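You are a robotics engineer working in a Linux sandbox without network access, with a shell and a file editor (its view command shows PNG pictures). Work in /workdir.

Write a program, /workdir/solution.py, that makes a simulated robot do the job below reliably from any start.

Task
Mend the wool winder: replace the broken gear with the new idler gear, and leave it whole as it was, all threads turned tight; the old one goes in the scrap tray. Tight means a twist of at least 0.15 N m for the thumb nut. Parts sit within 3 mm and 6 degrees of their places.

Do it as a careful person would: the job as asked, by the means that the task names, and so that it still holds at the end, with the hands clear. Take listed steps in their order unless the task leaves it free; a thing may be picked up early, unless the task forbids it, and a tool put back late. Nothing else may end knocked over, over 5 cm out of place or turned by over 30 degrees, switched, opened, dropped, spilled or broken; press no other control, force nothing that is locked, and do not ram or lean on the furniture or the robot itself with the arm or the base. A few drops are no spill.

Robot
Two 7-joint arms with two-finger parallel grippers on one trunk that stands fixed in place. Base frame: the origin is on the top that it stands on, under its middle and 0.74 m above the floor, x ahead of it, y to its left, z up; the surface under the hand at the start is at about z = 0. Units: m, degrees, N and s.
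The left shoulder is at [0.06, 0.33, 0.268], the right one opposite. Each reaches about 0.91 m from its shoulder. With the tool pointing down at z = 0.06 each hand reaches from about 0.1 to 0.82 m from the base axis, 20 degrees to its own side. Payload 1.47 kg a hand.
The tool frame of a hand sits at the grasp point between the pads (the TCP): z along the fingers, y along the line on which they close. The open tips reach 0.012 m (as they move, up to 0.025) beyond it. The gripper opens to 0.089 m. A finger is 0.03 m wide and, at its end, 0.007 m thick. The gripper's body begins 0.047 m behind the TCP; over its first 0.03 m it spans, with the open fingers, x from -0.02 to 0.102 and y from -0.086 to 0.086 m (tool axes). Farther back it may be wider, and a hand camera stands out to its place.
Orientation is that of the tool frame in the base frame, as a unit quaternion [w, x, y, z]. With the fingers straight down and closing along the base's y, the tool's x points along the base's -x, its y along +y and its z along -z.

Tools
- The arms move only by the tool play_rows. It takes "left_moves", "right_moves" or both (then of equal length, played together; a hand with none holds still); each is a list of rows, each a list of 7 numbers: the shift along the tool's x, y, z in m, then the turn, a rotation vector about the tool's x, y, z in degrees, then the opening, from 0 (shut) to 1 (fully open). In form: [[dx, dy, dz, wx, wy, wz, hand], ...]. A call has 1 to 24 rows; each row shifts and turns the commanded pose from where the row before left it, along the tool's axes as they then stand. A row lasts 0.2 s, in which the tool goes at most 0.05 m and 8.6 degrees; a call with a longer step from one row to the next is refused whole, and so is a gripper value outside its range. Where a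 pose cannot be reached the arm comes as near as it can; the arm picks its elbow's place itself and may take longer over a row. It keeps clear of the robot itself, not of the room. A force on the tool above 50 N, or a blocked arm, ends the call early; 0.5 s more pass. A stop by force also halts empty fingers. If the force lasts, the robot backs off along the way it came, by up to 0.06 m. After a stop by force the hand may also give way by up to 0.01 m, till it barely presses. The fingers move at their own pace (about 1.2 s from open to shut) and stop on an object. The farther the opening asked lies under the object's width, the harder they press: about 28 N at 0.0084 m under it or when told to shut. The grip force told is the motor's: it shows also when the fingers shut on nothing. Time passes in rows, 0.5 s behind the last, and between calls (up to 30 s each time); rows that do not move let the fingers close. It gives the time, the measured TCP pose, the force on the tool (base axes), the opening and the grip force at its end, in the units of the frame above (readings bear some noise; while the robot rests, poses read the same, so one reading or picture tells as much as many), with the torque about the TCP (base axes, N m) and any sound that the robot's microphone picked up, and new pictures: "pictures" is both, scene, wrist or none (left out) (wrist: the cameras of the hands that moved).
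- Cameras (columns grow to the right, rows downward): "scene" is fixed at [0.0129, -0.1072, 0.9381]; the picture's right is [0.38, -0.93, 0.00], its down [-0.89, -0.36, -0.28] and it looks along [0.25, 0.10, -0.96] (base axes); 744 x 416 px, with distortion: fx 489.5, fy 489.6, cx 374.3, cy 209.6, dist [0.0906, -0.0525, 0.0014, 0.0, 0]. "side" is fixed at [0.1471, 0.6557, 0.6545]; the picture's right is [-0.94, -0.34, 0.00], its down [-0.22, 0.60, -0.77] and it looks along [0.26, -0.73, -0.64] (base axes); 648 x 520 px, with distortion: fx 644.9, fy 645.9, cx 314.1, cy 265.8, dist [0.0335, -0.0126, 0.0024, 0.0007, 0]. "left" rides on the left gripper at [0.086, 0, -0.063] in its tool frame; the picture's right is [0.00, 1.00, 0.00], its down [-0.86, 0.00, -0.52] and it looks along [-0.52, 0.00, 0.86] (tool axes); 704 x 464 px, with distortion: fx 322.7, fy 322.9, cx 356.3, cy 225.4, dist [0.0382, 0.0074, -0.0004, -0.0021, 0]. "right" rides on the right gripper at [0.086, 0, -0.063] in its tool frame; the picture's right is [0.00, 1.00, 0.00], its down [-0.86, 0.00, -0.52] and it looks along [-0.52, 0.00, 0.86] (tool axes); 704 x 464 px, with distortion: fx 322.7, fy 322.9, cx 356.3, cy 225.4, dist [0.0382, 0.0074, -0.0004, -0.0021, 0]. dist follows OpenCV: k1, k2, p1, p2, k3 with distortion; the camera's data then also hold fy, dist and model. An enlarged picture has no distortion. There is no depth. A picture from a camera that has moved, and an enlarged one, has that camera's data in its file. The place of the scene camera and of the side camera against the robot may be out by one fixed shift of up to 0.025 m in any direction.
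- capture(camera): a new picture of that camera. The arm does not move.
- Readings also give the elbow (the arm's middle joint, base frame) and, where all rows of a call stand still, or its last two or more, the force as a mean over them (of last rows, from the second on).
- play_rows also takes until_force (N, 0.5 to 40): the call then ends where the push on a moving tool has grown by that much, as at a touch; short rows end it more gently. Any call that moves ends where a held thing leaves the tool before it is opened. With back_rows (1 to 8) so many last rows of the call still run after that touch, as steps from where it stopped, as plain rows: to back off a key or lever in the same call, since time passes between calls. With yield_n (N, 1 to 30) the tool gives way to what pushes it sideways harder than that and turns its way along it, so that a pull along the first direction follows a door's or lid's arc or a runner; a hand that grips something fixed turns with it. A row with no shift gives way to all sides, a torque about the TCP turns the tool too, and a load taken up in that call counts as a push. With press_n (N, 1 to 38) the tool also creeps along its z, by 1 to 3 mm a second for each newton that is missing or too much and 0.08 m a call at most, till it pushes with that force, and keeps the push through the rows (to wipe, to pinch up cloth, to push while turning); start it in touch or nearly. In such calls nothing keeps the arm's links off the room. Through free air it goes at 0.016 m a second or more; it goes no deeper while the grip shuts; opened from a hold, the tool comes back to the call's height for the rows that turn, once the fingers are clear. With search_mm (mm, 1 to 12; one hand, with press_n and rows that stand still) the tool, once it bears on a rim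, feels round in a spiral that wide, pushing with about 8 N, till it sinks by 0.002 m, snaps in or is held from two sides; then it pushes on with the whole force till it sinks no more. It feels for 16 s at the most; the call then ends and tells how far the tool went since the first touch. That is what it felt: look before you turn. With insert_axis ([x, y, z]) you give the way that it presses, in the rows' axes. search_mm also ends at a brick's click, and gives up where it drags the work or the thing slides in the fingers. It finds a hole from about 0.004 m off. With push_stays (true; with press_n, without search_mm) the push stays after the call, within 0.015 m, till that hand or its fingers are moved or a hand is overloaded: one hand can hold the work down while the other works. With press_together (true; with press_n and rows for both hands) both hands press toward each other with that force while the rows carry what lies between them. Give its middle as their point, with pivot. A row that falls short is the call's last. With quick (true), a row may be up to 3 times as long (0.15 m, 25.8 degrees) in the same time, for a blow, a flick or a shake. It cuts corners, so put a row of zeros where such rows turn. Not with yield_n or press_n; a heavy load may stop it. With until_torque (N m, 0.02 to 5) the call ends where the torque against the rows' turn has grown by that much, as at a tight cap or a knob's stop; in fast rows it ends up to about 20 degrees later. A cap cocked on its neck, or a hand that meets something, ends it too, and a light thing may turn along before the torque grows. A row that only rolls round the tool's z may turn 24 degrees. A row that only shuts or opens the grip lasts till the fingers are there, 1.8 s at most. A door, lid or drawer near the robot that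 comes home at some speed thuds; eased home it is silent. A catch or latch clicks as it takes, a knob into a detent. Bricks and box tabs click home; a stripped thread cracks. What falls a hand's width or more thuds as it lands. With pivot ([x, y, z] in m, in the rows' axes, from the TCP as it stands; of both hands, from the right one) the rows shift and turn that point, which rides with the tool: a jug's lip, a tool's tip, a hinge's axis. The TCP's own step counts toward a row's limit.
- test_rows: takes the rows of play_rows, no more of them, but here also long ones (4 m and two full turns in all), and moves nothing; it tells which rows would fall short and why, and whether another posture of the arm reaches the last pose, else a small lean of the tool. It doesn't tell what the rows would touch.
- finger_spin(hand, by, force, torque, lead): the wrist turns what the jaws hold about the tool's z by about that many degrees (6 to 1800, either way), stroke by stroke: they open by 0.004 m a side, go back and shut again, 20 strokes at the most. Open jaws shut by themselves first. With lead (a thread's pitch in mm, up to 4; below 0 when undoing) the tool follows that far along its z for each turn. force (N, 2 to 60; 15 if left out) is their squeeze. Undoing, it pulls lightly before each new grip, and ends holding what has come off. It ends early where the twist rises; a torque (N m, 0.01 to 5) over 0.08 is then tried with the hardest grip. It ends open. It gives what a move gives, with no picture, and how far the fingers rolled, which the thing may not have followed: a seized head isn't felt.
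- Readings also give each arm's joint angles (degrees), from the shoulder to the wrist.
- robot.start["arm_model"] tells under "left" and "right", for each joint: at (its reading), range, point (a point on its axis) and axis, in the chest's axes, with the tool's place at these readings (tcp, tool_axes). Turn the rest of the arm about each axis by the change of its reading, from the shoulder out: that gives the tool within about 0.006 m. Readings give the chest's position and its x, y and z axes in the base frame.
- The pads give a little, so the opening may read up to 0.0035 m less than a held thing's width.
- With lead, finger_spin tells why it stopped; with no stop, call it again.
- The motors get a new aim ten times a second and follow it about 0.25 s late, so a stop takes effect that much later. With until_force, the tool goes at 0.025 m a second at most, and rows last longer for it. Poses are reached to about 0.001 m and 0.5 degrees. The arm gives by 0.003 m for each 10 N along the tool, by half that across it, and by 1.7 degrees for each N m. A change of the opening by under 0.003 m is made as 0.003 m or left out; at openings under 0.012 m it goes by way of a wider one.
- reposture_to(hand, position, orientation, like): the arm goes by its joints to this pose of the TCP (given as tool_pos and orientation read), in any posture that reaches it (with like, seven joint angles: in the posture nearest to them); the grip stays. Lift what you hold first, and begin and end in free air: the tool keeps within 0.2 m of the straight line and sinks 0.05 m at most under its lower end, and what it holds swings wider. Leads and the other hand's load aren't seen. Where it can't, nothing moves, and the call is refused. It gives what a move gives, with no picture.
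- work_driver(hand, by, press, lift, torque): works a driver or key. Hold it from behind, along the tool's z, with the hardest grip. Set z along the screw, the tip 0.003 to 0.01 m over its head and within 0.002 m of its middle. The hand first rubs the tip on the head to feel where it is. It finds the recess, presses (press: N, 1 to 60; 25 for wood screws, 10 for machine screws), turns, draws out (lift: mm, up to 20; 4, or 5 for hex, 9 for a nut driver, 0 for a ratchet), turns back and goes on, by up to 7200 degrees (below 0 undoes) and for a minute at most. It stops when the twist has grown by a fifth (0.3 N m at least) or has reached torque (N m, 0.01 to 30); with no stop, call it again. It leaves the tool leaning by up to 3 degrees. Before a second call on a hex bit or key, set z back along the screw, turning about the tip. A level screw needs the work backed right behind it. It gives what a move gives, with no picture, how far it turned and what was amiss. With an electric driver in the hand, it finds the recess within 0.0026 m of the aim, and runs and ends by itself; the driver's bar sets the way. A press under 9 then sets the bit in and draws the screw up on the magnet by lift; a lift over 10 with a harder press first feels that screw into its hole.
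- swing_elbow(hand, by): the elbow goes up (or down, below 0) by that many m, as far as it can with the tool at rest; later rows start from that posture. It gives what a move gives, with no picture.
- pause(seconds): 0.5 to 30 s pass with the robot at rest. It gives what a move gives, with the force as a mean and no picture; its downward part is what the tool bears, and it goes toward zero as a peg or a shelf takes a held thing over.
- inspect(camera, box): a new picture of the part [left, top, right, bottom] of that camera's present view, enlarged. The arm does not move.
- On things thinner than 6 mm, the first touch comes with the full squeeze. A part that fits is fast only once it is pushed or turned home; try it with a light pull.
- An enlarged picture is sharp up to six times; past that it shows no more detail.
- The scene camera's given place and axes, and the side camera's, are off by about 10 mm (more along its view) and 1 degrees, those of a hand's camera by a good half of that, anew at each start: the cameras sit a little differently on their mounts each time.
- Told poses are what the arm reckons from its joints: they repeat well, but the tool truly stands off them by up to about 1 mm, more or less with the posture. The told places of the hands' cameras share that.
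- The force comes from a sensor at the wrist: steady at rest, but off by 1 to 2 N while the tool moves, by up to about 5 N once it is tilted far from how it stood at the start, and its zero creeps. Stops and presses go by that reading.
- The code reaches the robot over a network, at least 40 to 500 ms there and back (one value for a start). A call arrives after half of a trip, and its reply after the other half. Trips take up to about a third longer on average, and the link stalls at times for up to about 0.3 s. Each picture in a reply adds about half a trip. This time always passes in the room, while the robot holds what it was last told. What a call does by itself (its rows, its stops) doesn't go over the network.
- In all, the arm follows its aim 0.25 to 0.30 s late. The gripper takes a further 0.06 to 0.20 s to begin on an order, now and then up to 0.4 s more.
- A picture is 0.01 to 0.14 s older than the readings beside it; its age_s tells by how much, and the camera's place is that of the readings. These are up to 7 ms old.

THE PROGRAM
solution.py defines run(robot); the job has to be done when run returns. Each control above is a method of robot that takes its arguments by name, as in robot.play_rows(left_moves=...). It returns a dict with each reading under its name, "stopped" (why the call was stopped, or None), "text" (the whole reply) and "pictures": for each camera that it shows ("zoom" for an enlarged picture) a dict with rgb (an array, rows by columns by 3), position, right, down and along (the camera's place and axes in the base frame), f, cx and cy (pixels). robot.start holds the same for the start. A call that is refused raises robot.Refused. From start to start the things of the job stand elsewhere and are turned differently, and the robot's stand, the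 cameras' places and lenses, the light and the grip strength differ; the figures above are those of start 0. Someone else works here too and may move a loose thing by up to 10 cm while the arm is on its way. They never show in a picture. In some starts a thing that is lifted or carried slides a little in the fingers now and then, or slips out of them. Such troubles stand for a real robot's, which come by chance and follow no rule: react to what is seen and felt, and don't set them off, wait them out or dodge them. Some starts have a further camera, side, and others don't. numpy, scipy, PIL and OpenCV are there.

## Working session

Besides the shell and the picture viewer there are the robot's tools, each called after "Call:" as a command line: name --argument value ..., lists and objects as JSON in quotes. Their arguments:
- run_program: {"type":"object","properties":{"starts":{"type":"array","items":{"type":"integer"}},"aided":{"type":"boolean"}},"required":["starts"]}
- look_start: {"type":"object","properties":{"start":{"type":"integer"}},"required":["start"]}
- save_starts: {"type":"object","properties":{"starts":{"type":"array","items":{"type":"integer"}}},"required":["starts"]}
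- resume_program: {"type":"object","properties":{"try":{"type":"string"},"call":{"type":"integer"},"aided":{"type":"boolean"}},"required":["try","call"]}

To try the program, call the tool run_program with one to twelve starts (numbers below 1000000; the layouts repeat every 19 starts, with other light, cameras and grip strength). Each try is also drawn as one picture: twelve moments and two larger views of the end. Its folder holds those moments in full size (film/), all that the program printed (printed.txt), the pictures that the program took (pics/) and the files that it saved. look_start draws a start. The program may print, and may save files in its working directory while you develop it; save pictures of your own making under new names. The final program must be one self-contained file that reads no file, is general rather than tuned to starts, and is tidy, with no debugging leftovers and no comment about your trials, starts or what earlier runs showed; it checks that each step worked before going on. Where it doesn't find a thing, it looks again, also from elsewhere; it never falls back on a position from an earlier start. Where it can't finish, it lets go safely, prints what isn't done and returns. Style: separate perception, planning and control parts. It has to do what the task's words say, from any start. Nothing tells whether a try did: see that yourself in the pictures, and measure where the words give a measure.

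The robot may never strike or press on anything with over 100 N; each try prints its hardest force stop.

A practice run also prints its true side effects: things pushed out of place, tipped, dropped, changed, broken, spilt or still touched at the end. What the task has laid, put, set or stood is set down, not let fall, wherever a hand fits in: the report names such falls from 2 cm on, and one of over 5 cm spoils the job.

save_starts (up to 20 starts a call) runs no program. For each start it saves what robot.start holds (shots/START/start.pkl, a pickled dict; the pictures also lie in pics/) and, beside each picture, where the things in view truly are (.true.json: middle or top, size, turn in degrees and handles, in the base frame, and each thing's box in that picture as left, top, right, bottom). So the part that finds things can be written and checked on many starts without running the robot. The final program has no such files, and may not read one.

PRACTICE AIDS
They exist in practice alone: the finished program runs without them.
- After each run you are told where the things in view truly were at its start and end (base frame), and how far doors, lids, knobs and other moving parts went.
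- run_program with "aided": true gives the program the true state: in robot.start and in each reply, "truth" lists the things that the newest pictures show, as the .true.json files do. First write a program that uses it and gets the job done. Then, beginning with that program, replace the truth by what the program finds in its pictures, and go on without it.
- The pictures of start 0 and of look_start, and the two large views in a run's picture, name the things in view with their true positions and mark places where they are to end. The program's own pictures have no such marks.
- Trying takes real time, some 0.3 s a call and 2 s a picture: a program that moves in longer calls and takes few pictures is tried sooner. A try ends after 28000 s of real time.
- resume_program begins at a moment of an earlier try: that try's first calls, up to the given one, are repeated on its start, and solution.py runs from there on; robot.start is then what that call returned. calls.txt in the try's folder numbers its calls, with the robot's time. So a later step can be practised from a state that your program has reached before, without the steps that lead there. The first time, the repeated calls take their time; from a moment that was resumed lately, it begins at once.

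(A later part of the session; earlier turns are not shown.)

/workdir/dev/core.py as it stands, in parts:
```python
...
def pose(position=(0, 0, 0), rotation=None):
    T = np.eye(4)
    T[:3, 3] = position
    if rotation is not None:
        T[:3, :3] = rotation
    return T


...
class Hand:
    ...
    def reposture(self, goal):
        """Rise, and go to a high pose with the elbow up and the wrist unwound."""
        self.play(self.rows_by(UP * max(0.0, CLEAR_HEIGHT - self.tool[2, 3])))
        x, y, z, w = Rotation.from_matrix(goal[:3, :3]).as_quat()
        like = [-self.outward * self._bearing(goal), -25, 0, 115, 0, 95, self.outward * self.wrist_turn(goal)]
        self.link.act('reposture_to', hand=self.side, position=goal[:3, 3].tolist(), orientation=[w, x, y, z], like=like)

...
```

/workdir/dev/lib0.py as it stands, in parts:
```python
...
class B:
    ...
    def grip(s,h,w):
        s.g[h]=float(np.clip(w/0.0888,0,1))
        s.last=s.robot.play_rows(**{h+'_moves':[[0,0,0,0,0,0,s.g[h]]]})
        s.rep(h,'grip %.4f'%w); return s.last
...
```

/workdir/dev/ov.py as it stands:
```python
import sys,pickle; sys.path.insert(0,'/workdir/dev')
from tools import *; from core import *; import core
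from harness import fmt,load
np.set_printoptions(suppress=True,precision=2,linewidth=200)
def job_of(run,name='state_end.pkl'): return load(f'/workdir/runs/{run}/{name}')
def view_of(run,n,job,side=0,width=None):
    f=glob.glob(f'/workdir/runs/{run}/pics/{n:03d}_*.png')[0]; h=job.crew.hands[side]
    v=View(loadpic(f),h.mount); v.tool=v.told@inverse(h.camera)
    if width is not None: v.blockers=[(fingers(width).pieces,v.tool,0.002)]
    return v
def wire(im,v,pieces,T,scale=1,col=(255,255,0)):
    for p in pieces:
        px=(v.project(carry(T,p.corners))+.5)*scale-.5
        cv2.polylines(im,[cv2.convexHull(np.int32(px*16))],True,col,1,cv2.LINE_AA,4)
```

```bash
cd /workdir/runs; f(){ cut -c1-${1:-210} | sed 's/lay_aside\///; s/take\/take_off/TO/; s/first_in_reach\/reaches test_rows//; s/fit\/take\/pick_up/PU/'; }; echo "--- 17"; sed -n '/^#172/,/^#195/p' 030_start17/log.txt | grep -v "look inspect" | f 190; echo "--- 9"; grep -B1 "fell short" 030_start9/log.txt | head -2 | f 300; echo "--- 11";  grep -B10 -m1 "don't agree" 030_start11/log.txt | grep -v capture | f 170;  grep -B1 "fell short" 030_start11/log.txt | head -2 | f 300
```

```text
--- 17
#172 401s fit/travel/go r (365.90 -2.50 105.40 | 0.0 -0.2 -104.9) F [ 0.1  0.  -0.5] Tz -0.010 w 23.3/25 j3 7 j7 -27
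    rec thumb nut OK (365.91 -1.21 76.99 | -0.4 -0.4 105.0) d [ 0.05  1.76  1.49  0.91 -0.23  0.  ] score 0.85 n 116 tint 0.93 mid [365.87  -1.27  83.94] TRUE [366.  -3.  83.] yaw -2.0 tilt 
    fit winder (364.89 -2.38 -0.07 | -0.0 0.1 90.0) score 0.82 n 527 mount 
#175 403s fit/go r (364.80 -3.70 101.80 | -0.5 -0.2 -105.0) F [ 0.  -0.1 -0.3] Tz -0.020 w 23.3/25 j3 7 j7 -28
#176 404s fit/feel_down r (364.70 -3.70 90.70 | -0.5 -0.2 -105.0) F [0.1 0.1 0.1] Tz 0.010 w 23.3/25 j3 7 j7 -28
#177 408s fit/feel_down r (365.10 -3.30 76.80 | -0.1 -0.3 -105.0) F [0.3 0.4 1. ] Tz 0.020 w 23.3/25 j3 7 j7 -26 TOUCH
#178 410s fit/feel_down r (365.20 -3.30 76.80 | -0.2 -0.4 -105.0) F [0.4 0.8 1. ] Tz -0.010 w 23.3/25 j3 7 j7 -27 TOUCH
#179 411s fit/feel_down r (365.20 -3.20 76.80 | -0.3 -0.4 -105.0) F [0.3 0.7 0.7] Tz -0.010 w 23.3/25 j3 7 j7 -27 TOUCH
#180 412s fit/feel_down r (365.20 -3.30 76.80 | -0.3 -0.4 -105.0) F [0.4 0.5 0.7] Tz -0.010 w 23.3/24 j3 7 j7 -27 TOUCH
PRINT Setback: the thumb nut is stuck 2 mm above its seat.
#181 414s back_off r (365.10 -3.60 76.80 | -0.4 -0.4 -105.0) F [0.4 0.6 0.1] Tz 0.010 w 23.3/25 j3 7 j7 -27 TOUCH
#182 415s fit/travel/go r (364.70 -3.80 103.90 | -0.1 -0.5 -105.0) F [ 0.   0.2 -0.2] Tz 0.010 w 23.3/25 j3 8 j7 -27
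    rec thumb nut OK (364.65 -2.33 75.05 | -0.4 -0.6 104.9) d [ 0.04  0.33 -0.43  0.46 -0.19 -0.02] score 0.85 n 119 tint 0.93 mid [364.62  -2.41  82.  ] TRUE [365.  -4.  81.] yaw -1.0 tilt 
    fit winder (364.89 -2.47 -0.09 | -0.0 0.0 90.0) score 0.83 n 528 mount 
#185 418s fit/go r (365.30 -4.10 101.90 | 0.1 -1.7 -104.8) F [0.1 0.3 0. ] Tz 0.000 w 23.3/25 j3 8 j7 -26
#186 419s fit/feel_down r (364.90 -4.20 90.90 | 0.1 -1.7 -104.8) F [ 0.  -0.  -0.1] Tz 0.010 w 23.3/25 j3 8 j7 -26
#187 423s fit/feel_down r (365.00 -2.90 77.00 | -0.1 -1.4 -104.7) F [ 0.   2.4 -0.1] Tz 0.000 w 23.3/25 j3 8 j7 -26 TOUCH
#188 424s fit/feel_down r (365.00 -2.90 77.00 | -0.1 -1.4 -104.7) F [0.2 2.9 0.3] Tz -0.010 w 23.3/25 j3 8 j7 -26 TOUCH
#189 426s fit/feel_down r (365.00 -2.90 77.00 | -0.1 -1.4 -104.7) F [0.1 3.1 0.4] Tz -0.010 w 23.3/25 j3 8 j7 -26 TOUCH
#190 428s fit/feel_down r (365.00 -2.90 77.00 | -0.1 -1.4 -104.7) F [0.2 3.1 0.3] Tz 0.000 w 23.3/25 j3 8 j7 -26 TOUCH
PRINT Setback: the thumb nut is stuck 2 mm above its seat.
#191 429s back_off r (365.00 -3.00 77.10 | -0.1 -1.4 -104.7) F [0.1 3.  0.1] Tz -0.010 w 23.3/25 j3 8 j7 -26 TOUCH
#192 430s fit/travel/go r (364.70 -4.50 79.20 | 0.0 -1.5 -104.8) F [ 0.1  1.5 -0.1] Tz -0.060 w 23.3/25 j3 8 j7 -26 stops so far: 1, the hardest at 50 N stopped in row 2 (right hand): the fo
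PRINT Setback: the right hand was stopped: stopped in row 2 (right hand): the force on the tool passed its limit at 50 N (the readings are from after the stop); the commanded pose is now the
#193 432s back_off r (364.80 -4.40 79.40 | 0.0 -1.5 -104.7) F [-0.1  0.4  0.7] Tz 0.010 w 23.3/24 j3 8 j7 -26 stops so far: 1, the hardest at 50 N TOUCH
#194 433s fit/travel/go r (365.30 -4.20 104.70 | 0.1 -1.6 -105.2) F [-0.1 -0.1 -0.1] Tz 0.010 w 23.3/25 j3 8 j7 -26 stops so far: 1, the hardest at 50 N
--- 9
#291 776s PU/find/overlook/travel/go l (224.30 -249.10 360.80 | 0.2 21.1 13.4) F [ 0.2  0.5 -0.1] Tz 0.010 w 88.8/0 j3 29 j7 -91
PRINT Setback: the left hand fell short of its goal.
--- 11
#85 161s take/pick_up/find/calibrate/travel/go l (484.00 123.70 319.20 | 0.4 0.1 -167.6) F [ 0.  -0.2  0. ] Tz -0.010 w 88.8/0 j3 21 j7 38
#87 164s take/pick_up/find/calibrate/travel/go l (369.90 216.80 319.30 | 0.2 0.3 -92.3) F [-0.1 -0.1  0.2] Tz -0.010 w 88.8/0 j3 19 j7 98
    cand winder [(0.58, 364, 94, 0, 90, 0)] 0.0s
    cand winder [(0.75, 360, 94, 0, 90, 0)] 0.0s
    cand winder [(0.71, 356, 94, 0, 90, 0)] 0.0s
    cand winder [(0.74, 360, 98, 0, 90, 0)] 0.0s
    fit winder (361.37 95.58 -0.00 | -0.0 -0.0 90.3) score 0.44 n 3997 mount [ 0.4   1.83 -7.68  0.07  0.08 -0.05]
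PRINT Setback: the left camera's views of the winder don't agree.
#90 175s take/pick_up/find/overlook/travel/go r (354.40 103.20 361.60 | -0.1 22.2 -26.0) F [-0.3  0.2 -0.3] Tz 0.000 w 21.6/0 j3 36 j7 -102
PRINT Setback: the right hand fell short of its goal.
```

```bash
cd /workdir/dev; cat > DESIGN.md <<'E'
# Redesign notes (after batch 030)
Facts
- mover: moves the part being approached ~75-80 mm (yaw kept) DURING the last descent from the hover (021_s1 plate, 030_s15 plate). Look again before closing (done).
- slip-outs ~2-3 % per carry at any moment of a carry (030_s9 crank from 8 cm -> on its side, 5 cm off, tilt 93; 030_s10 plate from 2 cm, flat). slide: 021_s8 plate 4 mm down, 1 deg.
- nut: thread starts with nut bottom at ~47 (THREAD=6.5 mm), captured at mere touch (unguarded lift -> 50 N stop, 030_s17). spring test -2.5 N gives false "free" (030_s8, s11) -> guarded lift (until_force 6). torque ~0.012 Nm/deg, pads slip 0.27; 6-deg steps until reading >=0.22 works.
- gear mesh window +-3..4 deg; transient touches -> push again.
- reach: span<0.18 from own shoulder impossible upright (lean outward 15-22 deg works, tray s4); right hand near left column (camera <0.16 from (0.06,0.33)) "meets other arm"; test_rows only with other arm parked; gear next to trunk bracket (s4,s14,s16) and near left shoulder (s13) needs pitched grasps; calibrate viewpoints near pole have no free way (s5, s14); overlook poses may fall short (tolerate).
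Plan
1 pinches (centre, axis, width, depth) per part -> grasps with pitch 0..+-60 about closing axis, shifted to clear the support; 3D check of fingers vs the part itself; approach within finger planes.
  gear: tips; plate: width at several x; nut: knurl; crank: hub (y), knob (axis x, small opening) to stand it up; cone: body any direction (pick ~-55, place ~+48).
2 greedy regrasp via table: choose (grasp, next stance) with least tilt; stances: upright, nut on edge, crank on side, as it lay; drop <=10 mm allowed w/ penalty; non-standard hold -> set_down + pick_up again (also hand change).
3 choose by rank, test_rows on the real route, skip candidates alike to failed ones, per hand with other arm parked; travel tries several routes, fallback reposture.
4 locate fallen part: wide Search w/ few stances -> zoom -> Search over all orientations -> LOOSE fit, prefer ON_TOP if comparable; first test "on its shaft" (z, yaw free) -> take_off at that pose.
5 sight_load multi-start (slides); else set down blind. nut: first turn about nut axis, pull test before first release, then standard grip.
6 clutter carved incrementally by every wide view, found things erased from it.
7 verify each seating + final check; all lifts off the winder guarded; safe let-go on giving up.
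E
cat > t14.py <<'E'
from ov import *
import os
ims=[]
fs=sorted(glob.glob('/workdir/runs/030_start6/pics/*.png')); print([os.path.basename(f)[:-4] for f in fs[:20]])
fs=sorted(glob.glob('/workdir/runs/030_start11/pics/*left.png')); print([os.path.basename(f)[:-4] for f in fs[:20]])
E
python3 t14.py; grep -n "look " ../runs/030_start6/log.txt | head -12 | cut -c1-90
```

```text
['000_left', '000_right', '000_scene', '000_side', '007_right', '010_right', '012_right', '015_right', '017_right', '021_right', '022_zoom', '023_zoom', '024_zoom', '026_zoom', '027_zoom', '031_right', '032_zoom', '033_zoom', '034_zoom', '037_right']
['000_left', '101_left', '104_left', '106_left', '108_left', '133_left', '135_left', '137_left', '139_left', '163_left', '165_left', '168_left', '170_left']
1:=== step 0 look over the bench call 0 real 0 cpu 0
7:#6 survey/_find_winder/overlook/look capture right 
11:#8 survey/calibrate/look capture right 
13:#10 survey/calibrate/look capture right 
15:#12 survey/calibrate/look capture right 
17:#14 survey/calibrate/look capture right 
25:#17 survey/overlook/look capture right 
27:#18 survey/spot/measure/look inspect right [278, 343, 435, 446]
29:#19 survey/spot/measure/look inspect right [322, 0, 494, 113]
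32:#20 survey/spot/measure/look inspect right [297, 183, 414, 260]
34:#21 survey/spot/measure/look inspect right [90, 193, 208, 270]
36:#22 survey/spot/measure/look inspect right [478, 207, 595, 285]
```

```bash
cd /workdir/dev; cat DESIGN.md; wc -l p*.py harness.py ov.py; ls /workdir/runs | tail -30
```

```text
# Redesign notes (after batch 030)
Facts
- mover: moves the part being approached ~75-80 mm (yaw kept) DURING the last descent from the hover (021_s1 plate, 030_s15 plate). Look again before closing (done).
- slip-outs ~2-3 % per carry at any moment of a carry (030_s9 crank from 8 cm -> on its side, 5 cm off, tilt 93; 030_s10 plate from 2 cm, flat). slide: 021_s8 plate 4 mm down, 1 deg.
- nut: thread starts with nut bottom at ~47 (THREAD=6.5 mm), captured at mere touch (unguarded lift -> 50 N stop, 030_s17). spring test -2.5 N gives false "free" (030_s8, s11) -> guarded lift (until_force 6). torque ~0.012 Nm/deg, pads slip 0.27; 6-deg steps until reading >=0.22 works.
- gear mesh window +-3..4 deg; transient touches -> push again.
- reach: span<0.18 from own shoulder impossible upright (lean outward 15-22 deg works, tray s4); right hand near left column (camera <0.16 from (0.06,0.33)) "meets other arm"; test_rows only with other arm parked; gear next to trunk bracket (s4,s14,s16) and near left shoulder (s13) needs pitched grasps; calibrate viewpoints near pole have no free way (s5, s14); overlook poses may fall short (tolerate).
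Plan
1 pinches (centre, axis, width, depth) per part -> grasps with pitch 0..+-60 about closing axis, shifted to clear the support; 3D check of fingers vs the part itself; approach within finger planes.
  gear: tips; plate: width at several x; nut: knurl; crank: hub (y), knob (axis x, small opening) to stand it up; cone: body any direction (pick ~-55, place ~+48).
2 greedy regrasp via table: choose (grasp, next stance) with least tilt; stances: upright, nut on edge, crank on side, as it lay; drop <=10 mm allowed w/ penalty; non-standard hold -> set_down + pick_up again (also hand change).
3 choose by rank, test_rows on the real route, skip candidates alike to failed ones, per hand with other arm parked; travel tries several routes, fallback reposture.
4 locate fallen part: wide Search w/ few stances -> zoom -> Search over all orientations -> LOOSE fit, prefer ON_TOP if comparable; first test "on its shaft" (z, yaw free) -> take_off at that pose.
5 sight_load multi-start (slides); else set down blind. nut: first turn about nut axis, pull test before first release, then standard grip.
6 clutter carved incrementally by every wide view, found things erased from it.
7 verify each seating + final check; all lifts off the winder guarded; safe let-go on giving up.
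   84 p1_geometry.py
  213 p2_solids.py
  114 p3_things.py
  188 p4_fit.py
  139 p5_find.py
  152 p6_plan.py
  235 p7_control.py
  140 p8_crew.py
  270 p9_job.py
   28 pfit.py
  106 harness.py
   14 ov.py
 1683 total
017_start14
017_start2
017_start4
017_start8
018_start0
019_start0
020_start0
021_start1
021_start2
021_start4
021_start8
022_start1
023_start1
024_start4
025_start2
026_start2
028_start4
029_start4
030_start10
030_start11
030_start12
030_start13
030_start15
030_start17
030_start3
030_start5
030_start6
030_start7
030_start8
030_start9
```

```bash
cd /workdir/dev; cat p1_geometry.py p2_solids.py p3_things.py
```

```text
"""Mend the wool winder: strip it down to its gears, swap the idler, and build it up again."""
from functools import cache, cached_property, partial

import cv2
import numpy as np
from scipy import ndimage, optimize
from scipy.spatial.transform import Rotation

MM = 0.001
UP = np.array([0.0, 0.0, 1.0])


# ======================================================================================
# Geometry: poses are 4 x 4 matrices, lengths are in m, angles in degrees
# ======================================================================================

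def pose(position=(0, 0, 0), rotation=None):
    T = np.eye(4)
    T[:3, 3] = position
    if rotation is not None:
        T[:3, :3] = rotation
    return T


def turn(axis, degrees):
    """A pure rotation about 'x', 'y', 'z' or a unit vector."""
    axis = np.eye(3)['xyz'.index(axis)] if isinstance(axis, str) else np.asarray(axis, float)
    return pose(rotation=Rotation.from_rotvec(axis * np.radians(degrees)).as_matrix())


def upright(x, y, z, yaw):
    return pose((x, y, z)) @ turn('z', yaw)


def inverse(T):
    return pose(-T[:3, :3].T @ T[:3, 3], T[:3, :3].T)


def carry(T, points):
    return np.asarray(points, float) @ T[:3, :3].T + T[:3, 3]


def shifted(T, shift):
    return pose(T[:3, 3] + shift, T[:3, :3])


def raised(T, height):
    return shifted(T, UP * height)


def nudged(T, step):
    """T shifted by step[:3] and turned about its own origin by step[3:], both in outer axes."""
    return pose(T[:3, 3] + step[:3], Rotation.from_rotvec(step[3:], degrees=True).as_matrix() @ T[:3, :3])


def difference(A, B):
    """The step that nudges A into B."""
    spin = Rotation.from_matrix(B[:3, :3] @ A[:3, :3].T).as_rotvec(degrees=True)
    return np.concatenate([B[:3, 3] - A[:3, 3], spin])


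def heading(T):
    return np.degrees(np.arctan2(T[1, 0], T[0, 0]))


def lean(T):
    return np.degrees(np.arccos(np.clip(T[2, 2], -1, 1)))


def wrap(angle, period=360.0):
    return (angle + period / 2) % period - period / 2


def unit(v):
    v = np.asarray(v, float)
    return v / np.maximum(np.linalg.norm(v, axis=-1, keepdims=True), 1e-12)


def flat(T):
    return T[:2, 3]


def distance(a, b):
    return float(np.linalg.norm(np.asarray(a) - np.asarray(b)))


# ======================================================================================
# Solids: what the things look like, as edges to find and convex pieces that hide or collide
# ======================================================================================

class Convex:
    """A convex piece between two matching polygons."""

    def __init__(self, lower, upper):
        self.corners = np.vstack([lower, upper])
        middle = self.corners.mean(axis=0)
        sides = np.cross(np.roll(lower, -1, axis=0) - lower + np.roll(upper, -1, axis=0) - upper, upper - lower)
        cap = np.cross(lower - middle, np.roll(lower, -1, axis=0) - middle).sum(axis=0)
        normals = unit(np.vstack([sides, cap, cap]))
        anchors = np.vstack([lower, lower[0], upper[0]])
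        self.normals = normals * np.sign(((anchors - middle) * normals).sum(axis=1))[:, None]
        self.offsets = (self.normals * anchors).sum(axis=1)
        self.middle = middle
        self.radius = np.linalg.norm(self.corners - middle, axis=1).max()

    @cached_property
    def skin(self):
        """Points spread over its surface."""
        spacing = np.clip(self.radius / 7, 3 * MM, 10 * MM)
        lower, upper = np.split(self.corners, 2)
        tips = [np.broadcast_to(cap.mean(axis=0), cap.shape) for cap in (lower, upper)]
        loops = [a + (b - a) * share for a, b in ((tips[0], lower), (lower, upper), (upper, tips[1]))
                 for share in np.linspace(0, 1, 2 + int(np.linalg.norm(b - a, axis=1).max() / spacing))]
        points = np.vstack([self.corners] + [trace(loop, spacing)[0] for loop in loops])
        return points[np.unique(np.rint(points / (0.7 * spacing)), axis=0, return_index=True)[1]]

    def hides(self, points, eye, grow):
        """Whether the piece, grown by so much, stands between the eye and each point."""
        at_point = points @ self.normals.T - self.offsets - grow
        at_eye = self.normals @ eye - self.offsets - grow
        with np.errstate(divide='ignore', invalid='ignore'):
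            crossing = at_point / (at_point - at_eye)
        enter = np.where(at_point > 0, np.where(at_eye > 0, 2.0, crossing), 0.0).max(axis=1)
        leave = np.where((at_point <= 0) & (at_eye > 0), crossing, 1.0).min(axis=1)
        return enter < leave


def ring(radius, z, count, centre=(0, 0)):
    a = np.arange(count) * 2 * np.pi / count
    return np.column_stack([centre[0] + radius * np.cos(a), centre[1] + radius * np.sin(a), np.full(count, z)])


def lifted(outline, z):
    return np.column_stack([outline, np.full(len(outline), z)])


def box(x0, x1, y0, y1, z0, z1):
    """A box given in mm."""
    outline = np.array([[x0, y0], [x1, y0], [x1, y1], [x0, y1]]) * MM
    return Convex(lifted(outline, z0 * MM), lifted(outline, z1 * MM))


def rounded(x0, x1, half_width, radius):
    """The outline of a rectangle with round corners, in mm."""
    a = np.radians(np.linspace(0, 90, 5))
    centres = [(x1 - radius, half_width - radius), (x0 + radius, half_width - radius),
               (x0 + radius, radius - half_width), (x1 - radius, radius - half_width)]
    return np.vstack([c + radius * np.column_stack([np.cos(a + k * np.pi / 2), np.sin(a + k * np.pi / 2)])
                      for k, c in enumerate(centres)])


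def toothed(count, flank):
    """The outline of a gear with a tooth on +y; flank lists (radius, half thickness) from root to tip, in mm."""
    tooth = [(r, -w) for r, w in flank] + [(r, w) for r, w in flank[::-1]]
    angles = np.pi / 2 + np.arange(count) * 2 * np.pi / count
    return np.array([[r * np.cos(a) - w * np.sin(a), r * np.sin(a) + w * np.cos(a)] for a in angles for r, w in tooth])


def trace(loop, spacing):
    """Points along a closed polygon, and their directions."""
    spans = np.roll(loop, -1, axis=0) - loop
    counts = np.maximum(1, np.round(np.linalg.norm(spans, axis=1) / spacing)).astype(int)
    side = np.repeat(np.arange(len(loop)), counts)
    share = np.concatenate([(np.arange(n) + 0.5) / n for n in counts])
    return loop[side] + spans[side] * share[:, None], unit(spans[side])


def circle(radius, z, spacing, centre=(0, 0)):
    points = ring(radius, z, max(16, int(2 * np.pi * radius / spacing)), centre)
    return points, np.cross(UP, unit(points - [centre[0], centre[1], z]))


class Lathe:
    """A turned body: a profile of (radius, height) in mm, with sharp rims at the listed profile points."""

    def __init__(self, profile, rims=()):
        self.profile = np.array(profile, float) * MM
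        self.rings = [(circle(r, z, np.clip(r / 10, 0.7 * MM, 1.5 * MM)), i in rims)
                      for i, (r, z) in enumerate(self.profile)]
        self.spans = [(a, b) for a, b in zip(self.profile, self.profile[1:]) if b[1] > a[1]]
        self.pieces = [Convex(ring(*a, 16), ring(*b, 16)) for a, b in self.spans]

    def edges(self, eye):
        return self._rims(eye) + self._flanks(eye)

    def _rims(self, eye):
        """Sharp rims, and the stretches of the others where the surface turns away from the eye."""
        slopes = np.vstack([(1, 0), np.diff(self.profile, axis=0), (-1, 0)])
        found = []
        for ((points, directions), sharp), below, above in zip(self.rings, slopes, slopes[1:]):
            outward = ((eye - points)[:, :2] * unit(points[:, :2])).sum(axis=1)
            facing = [dz * outward > dr * (eye[2] - points[0, 2]) for dr, dz in (below, above)]
            bulges = below[0] * above[1] > below[1] * above[0]
            keep = sharp | (bulges & (facing[0] != facing[1]))
            found.append((points[keep], directions[keep]))
        return found

    def _flanks(self, eye):
        found = []
        for (r0, z0), (r1, z1) in self.spans:
            grazing = (r0 + (r1 - r0) / (z1 - z0) * (eye[2] - z0)) / max(np.hypot(eye[0], eye[1]), 1e-9)
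            count = int(np.hypot(r1 - r0, z1 - z0) / (1.5 * MM))
            if abs(grazing) < 0.95 and count:
                for a in np.arctan2(eye[1], eye[0]) + np.arccos(grazing) * np.array([1, -1]):
                    start = np.array([r0 * np.cos(a), r0 * np.sin(a), z0])
                    span = np.array([r1 * np.cos(a), r1 * np.sin(a), z1]) - start
                    found.append((start + np.outer((np.arange(count) + 0.5) / count, span),
                                  np.tile(unit(span), (count, 1))))
        return found


class Slab:
    """A flat body: an outline between two heights, with round holes (x, y, radius), all in mm.

    An outline that is not convex needs a core: the radius of the disc that stands in for it."""

    def __init__(self, outline, z0, z1, holes=(), core=None, spacing=2.0):
        outline = np.asarray(outline) * MM
        self.heights = (z0 * MM, z1 * MM)
        self.rims = [trace(lifted(outline, z), spacing * MM) for z in self.heights]
        self.holes = [[circle(r * MM, z, 1.0 * MM, (x * MM, y * MM)) for x, y, r in holes] for z in self.heights]
        self.convex = core is None
        solid = outline if self.convex else ring(core * MM, 0, 18)[:, :2]
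        self.pieces = [Convex(*[lifted(solid, z) for z in self.heights])]

    def edges(self, eye):
        near = int(eye[2] > np.mean(self.heights))
        return [self.rims[near]] + self.holes[near] + ([self.rims[1 - near]] if self.convex else [])


class Wall:
    """A wall round a convex outline, its inner face nearer to the origin by a share; lengths in mm."""

    def __init__(self, outline, share, z0, z1):
        outer, inner = outline * MM, outline * MM * (1 - share)
        self.rims = [trace(lifted(face, z1 * MM), 3 * MM) for face in (outer, inner)]
        spans = np.stack([outer, np.roll(outer, -1, axis=0), np.roll(inner, -1, axis=0), inner], axis=1)
        self.pieces = [Convex(lifted(span, z0 * MM), lifted(span, z1 * MM)) for span in spans]

    def edges(self, eye):
        return self.rims


class Block:
    """Convex pieces with no edges to look for."""

    def __init__(self, *pieces):
        self.pieces = pieces

    def edges(self, eye):
        return []


class Placed:
    """A solid or a whole shape, moved to a pose."""

    def __init__(self, solid, T):
        self.solid, self.pose = solid, T
        self.pieces = [Convex(*np.split(carry(T, piece.corners), 2)) for piece in solid.pieces]

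    def edges(self, eye):
        return [(carry(self.pose, points), directions @ self.pose[:3, :3].T)
                for points, directions in self.solid.edges(carry(inverse(self.pose), eye))]


class Shape:
    """A rigid thing made of solids, in its own frame."""

    def __init__(self, *solids):
        self.solids = solids
        self.pieces = [piece for solid in solids for piece in solid.pieces]
        self.corners = np.vstack([piece.corners for piece in self.pieces])
        self.middle = (self.corners.min(axis=0) + self.corners.max(axis=0)) / 2
        self.radius = np.linalg.norm(self.corners - self.middle, axis=1).max()

    @cached_property
    def skin(self):
        return np.vstack([piece.skin for piece in self.pieces])

    def edges(self, eye):
        """Its rims and outlines as seen from the eye, each as points and their directions."""
        return [edge for solid in self.solids for edge in solid.edges(eye)]


def hidden(points, eye, bodies):
    """Which points the bodies hide; a body is (pieces, pose, margin)."""
    covered = np.zeros(len(points), bool)
    for pieces, T, margin in bodies:
        back = inverse(T)
        local, local_eye = carry(back, points), carry(back, eye)
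        rays = unit(local - local_eye)
        for piece in pieces:
            miss = np.linalg.norm(np.cross(rays, piece.middle - local_eye), axis=1)
            near = np.flatnonzero(~covered & (miss < piece.radius + 2 * abs(margin)))
            if len(near):
                covered[near] = piece.hides(local[near], local_eye, margin)
    return covered


# ======================================================================================
# The things of the job. The winder's frame has its origin under the stud, x toward the crank
# ======================================================================================

def at(x=0.0, y=0.0, z=0.0):
    """A pure shift, given in mm."""
    return pose(np.array([x, y, z]) * MM)


DRIVE_X, SPINDLE_X = 48.3, -35.6


def shaft(radius, shoulder):
    return Lathe([(radius, 30), (radius, shoulder), (5, shoulder), (5, shoulder + 9), (4.1, shoulder + 10.3)], (1, 4))


FRAME = Shape(Slab(rounded(-131.3, 118.5, 49.7, 11.5), 0, 15.5, spacing=4),
              Lathe([(4.9, 16), (4.9, 31.5), (3, 31.5), (3, 48.6), (2, 49.6)], (4,)),
              Placed(shaft(7, 58), at(DRIVE_X)), Placed(shaft(6, 56), at(SPINDLE_X)),
              *[Placed(Lathe([(5, 16), (5, 31.7)], (1,)), at(x)) for x in (-61.3, 86.8)],
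              Block(box(-105, -101, -2, 2, 16, 110), box(-115, -100, -8, 8, 108, 127)))
DRIVE_GEAR = Shape(Slab(toothed(20, [(22.1, 2.0), (25.0, 1.85), (27.4, 0.9)]), 0, 12, core=22.5))
SPINDLE_GEAR = Shape(Slab(toothed(10, [(9.3, 1.7), (12.6, 1.8), (14.6, 1.0)]), 0, 12, core=10))
IDLER = Shape(Slab(toothed(18, [(19.5, 1.75), (22.3, 1.72), (24.87, 0.85)]), 0, 12, holes=[(0, 0, 6.2)], core=20))
PLATE = Shape(Slab(rounded(-69, 93, 16, 6), 0.1, 8.7, holes=[(DRIVE_X, 0, 8.3), (0, 0, 4.2), (SPINDLE_X, 0, 7.3)]))
NUT = Shape(Lathe([(7.7, 0), (7.7, 4.7), (12.05, 4.7), (12.05, 12.8), (11.26, 13.9), (4.15, 13.9)], (0, 2, 4, 5)))
CRANK_ARM = Shape(Lathe([(10.2, 0), (10.9, 0.7), (10.9, 17.3), (9.95, 18.3)], (3,)), Slab(rounded(9, 35.5, 6.8, 1.5), 0.9, 8))
CRANK = Shape(CRANK_ARM, Placed(Lathe([(4.9, 8), (5, 12.3), (7.5, 17), (8, 19.35), (8, 35), (7.35, 37), (4.1, 38.5)]), at(30)))
CONE = Shape(Lathe([(19.5, 0.8), (19.5, 16)], (0,)),
             Placed(Lathe([(14, 0), (30, 5.65), (30, 8.4), (18.9, 9.4), (14.9, 74.8), (13.5, 76.5)], (1, 2, 4)),
                    at(-9.6, 0, 19.7) @ turn('y', 18)))
TRAY = Shape(Block(*Slab(rounded(-48, 48, 48, 12), 0, 4).pieces), Wall(rounded(-50, 50, 50, 14), 0.06, 0, 18))

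TRUNK = Shape(Lathe([(52, 0), (52, 45)]), Block(box(-120, 78, -34, 34, 0, 120), box(-25, 25, -25, 25, 0, 900)),
              *[Placed(Lathe([(66, 0), (66, 15), (55, 15), (55, 360)]), at(60, y)) for y in (-330, 330)])
HOUSING = Shape(Block(box(-22, 22, -53, 53, -80, -47), box(-52, 38, -55, 55, -200, -80), box(38, 110, -16, 16, -110, -58)))

FULL_OPENING = 0.0888
DOWN = turn('y', 180)


def fingertip(opening):
    """How far the fingers reach beyond the TCP."""
    return np.interp(opening, [0, 0.022, 0.032, 0.05, 0.07, FULL_OPENING],
                     [0.0242, 0.0249, 0.0248, 0.0228, 0.0183, 0.0123])


@cache
def fingers(opening):
    """Pads, their backs, knuckles and links, in the tool's frame."""
    inner, tip = opening / 2 / MM, fingertip(opening) / MM
    one_side = [(16, 0, 7, tip - 42, tip), (8, 0, 15, tip - 42, tip - 9), (13, 0, 24, tip - 62, tip - 41),
                (7, 20, 38, tip - 80, tip - 51), (7, 30, 54 - inner / 4, tip - 100, tip - 63)]
    return Shape(Block(*[box(-half, half, *sorted((side * (inner + y0), side * (inner + y1))), z0, z1)
                         for half, y0, y1, z0, z1 in one_side for side in (1, -1)]))


def pointing_down(position, yaw, pitch=0.0):
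    """A tool pose; at yaw 0 the camera is on the side of -x, and a pitch above 0 raises it."""
    return upright(*position, yaw) @ DOWN @ turn('y', pitch)


def twist(T):
    """The tool's yaw about the vertical, with its lean taken out."""
    _, _, z, w = Rotation.from_matrix((T @ DOWN)[:3, :3]).as_quat()
    return wrap(np.degrees(2 * np.arctan2(z, w)))


class Thing:
    """A thing to be found: its shape and tint, and the turn about its axis after which it looks the same."""

    def __init__(self, name, shape, tint, period, tinted=None):
        self.name, self.shape, self.tint, self.period = name, shape, tint, period
        self.tinted = tinted or shape
        self.pose = None
        self.last_seen = None

    def lose(self):
        if self.pose is not None:
            self.last_seen, self.pose = flat(self.pose), None

    def twins(self, T):
        """The poses in which it looks just as it does in that one."""
        return [T @ turn('z', yaw) for yaw in np.arange(0, 360, self.period or 15)]


class Part(Thing):
    """A part of the winder: its seat there, and its width and the tool's pose where it is held."""

    def __init__(self, name, shape, tint, period, seat, width, tcp, yaw=180, fixing=None, tinted=None):
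        super().__init__(name, shape, tint, period, tinted)
        self.seat, self.width, self.fixing = seat, width * MM, fixing
        self.grip = pointing_down(np.array(tcp) * MM, yaw)
        self.seated = False


def make_parts():
    return [Part('cone', CONE, 'red', 360, at(SPINDLE_X, 0, 56), 35.3, (2.6, 0, 69), fixing='click'),
            Part('crank', CRANK, 'red', 360, at(DRIVE_X, 0, 58), 22, (0, 0, 27), fixing='click', tinted=CRANK_ARM),
            Part('thumb nut', NUT, 'yellow', 0, at(0, 0, 41), 23.6, (0, 0, 29), fixing='thread'),
            Part('bridge plate', PLATE, 'pale', 360, at(0, 0, 32), 32, (12, 0, 27)),
            Part('broken gear', IDLER, 'yellow', 20, at(0, 0, 18), 49.6, (0, 0, 25.3)),
            Part('new gear', IDLER, 'pale', 20, at(0, 0, 18), 49, (0, 0, 25.3), yaw=170)]


NEIGHBOURS = [(DRIVE_GEAR, at(DRIVE_X, 0, 18), 20), (SPINDLE_GEAR, at(SPINDLE_X, 0, 18) @ turn('z', 90), 10)]


def winder_with(parts):
    """The winder's frame and its two black gears, with these parts on their seats."""
    return Shape(FRAME, *[Placed(gear, seat) for gear, seat, _ in NEIGHBOURS],
                 *[Placed(part.shape, part.seat) for part in parts])
```

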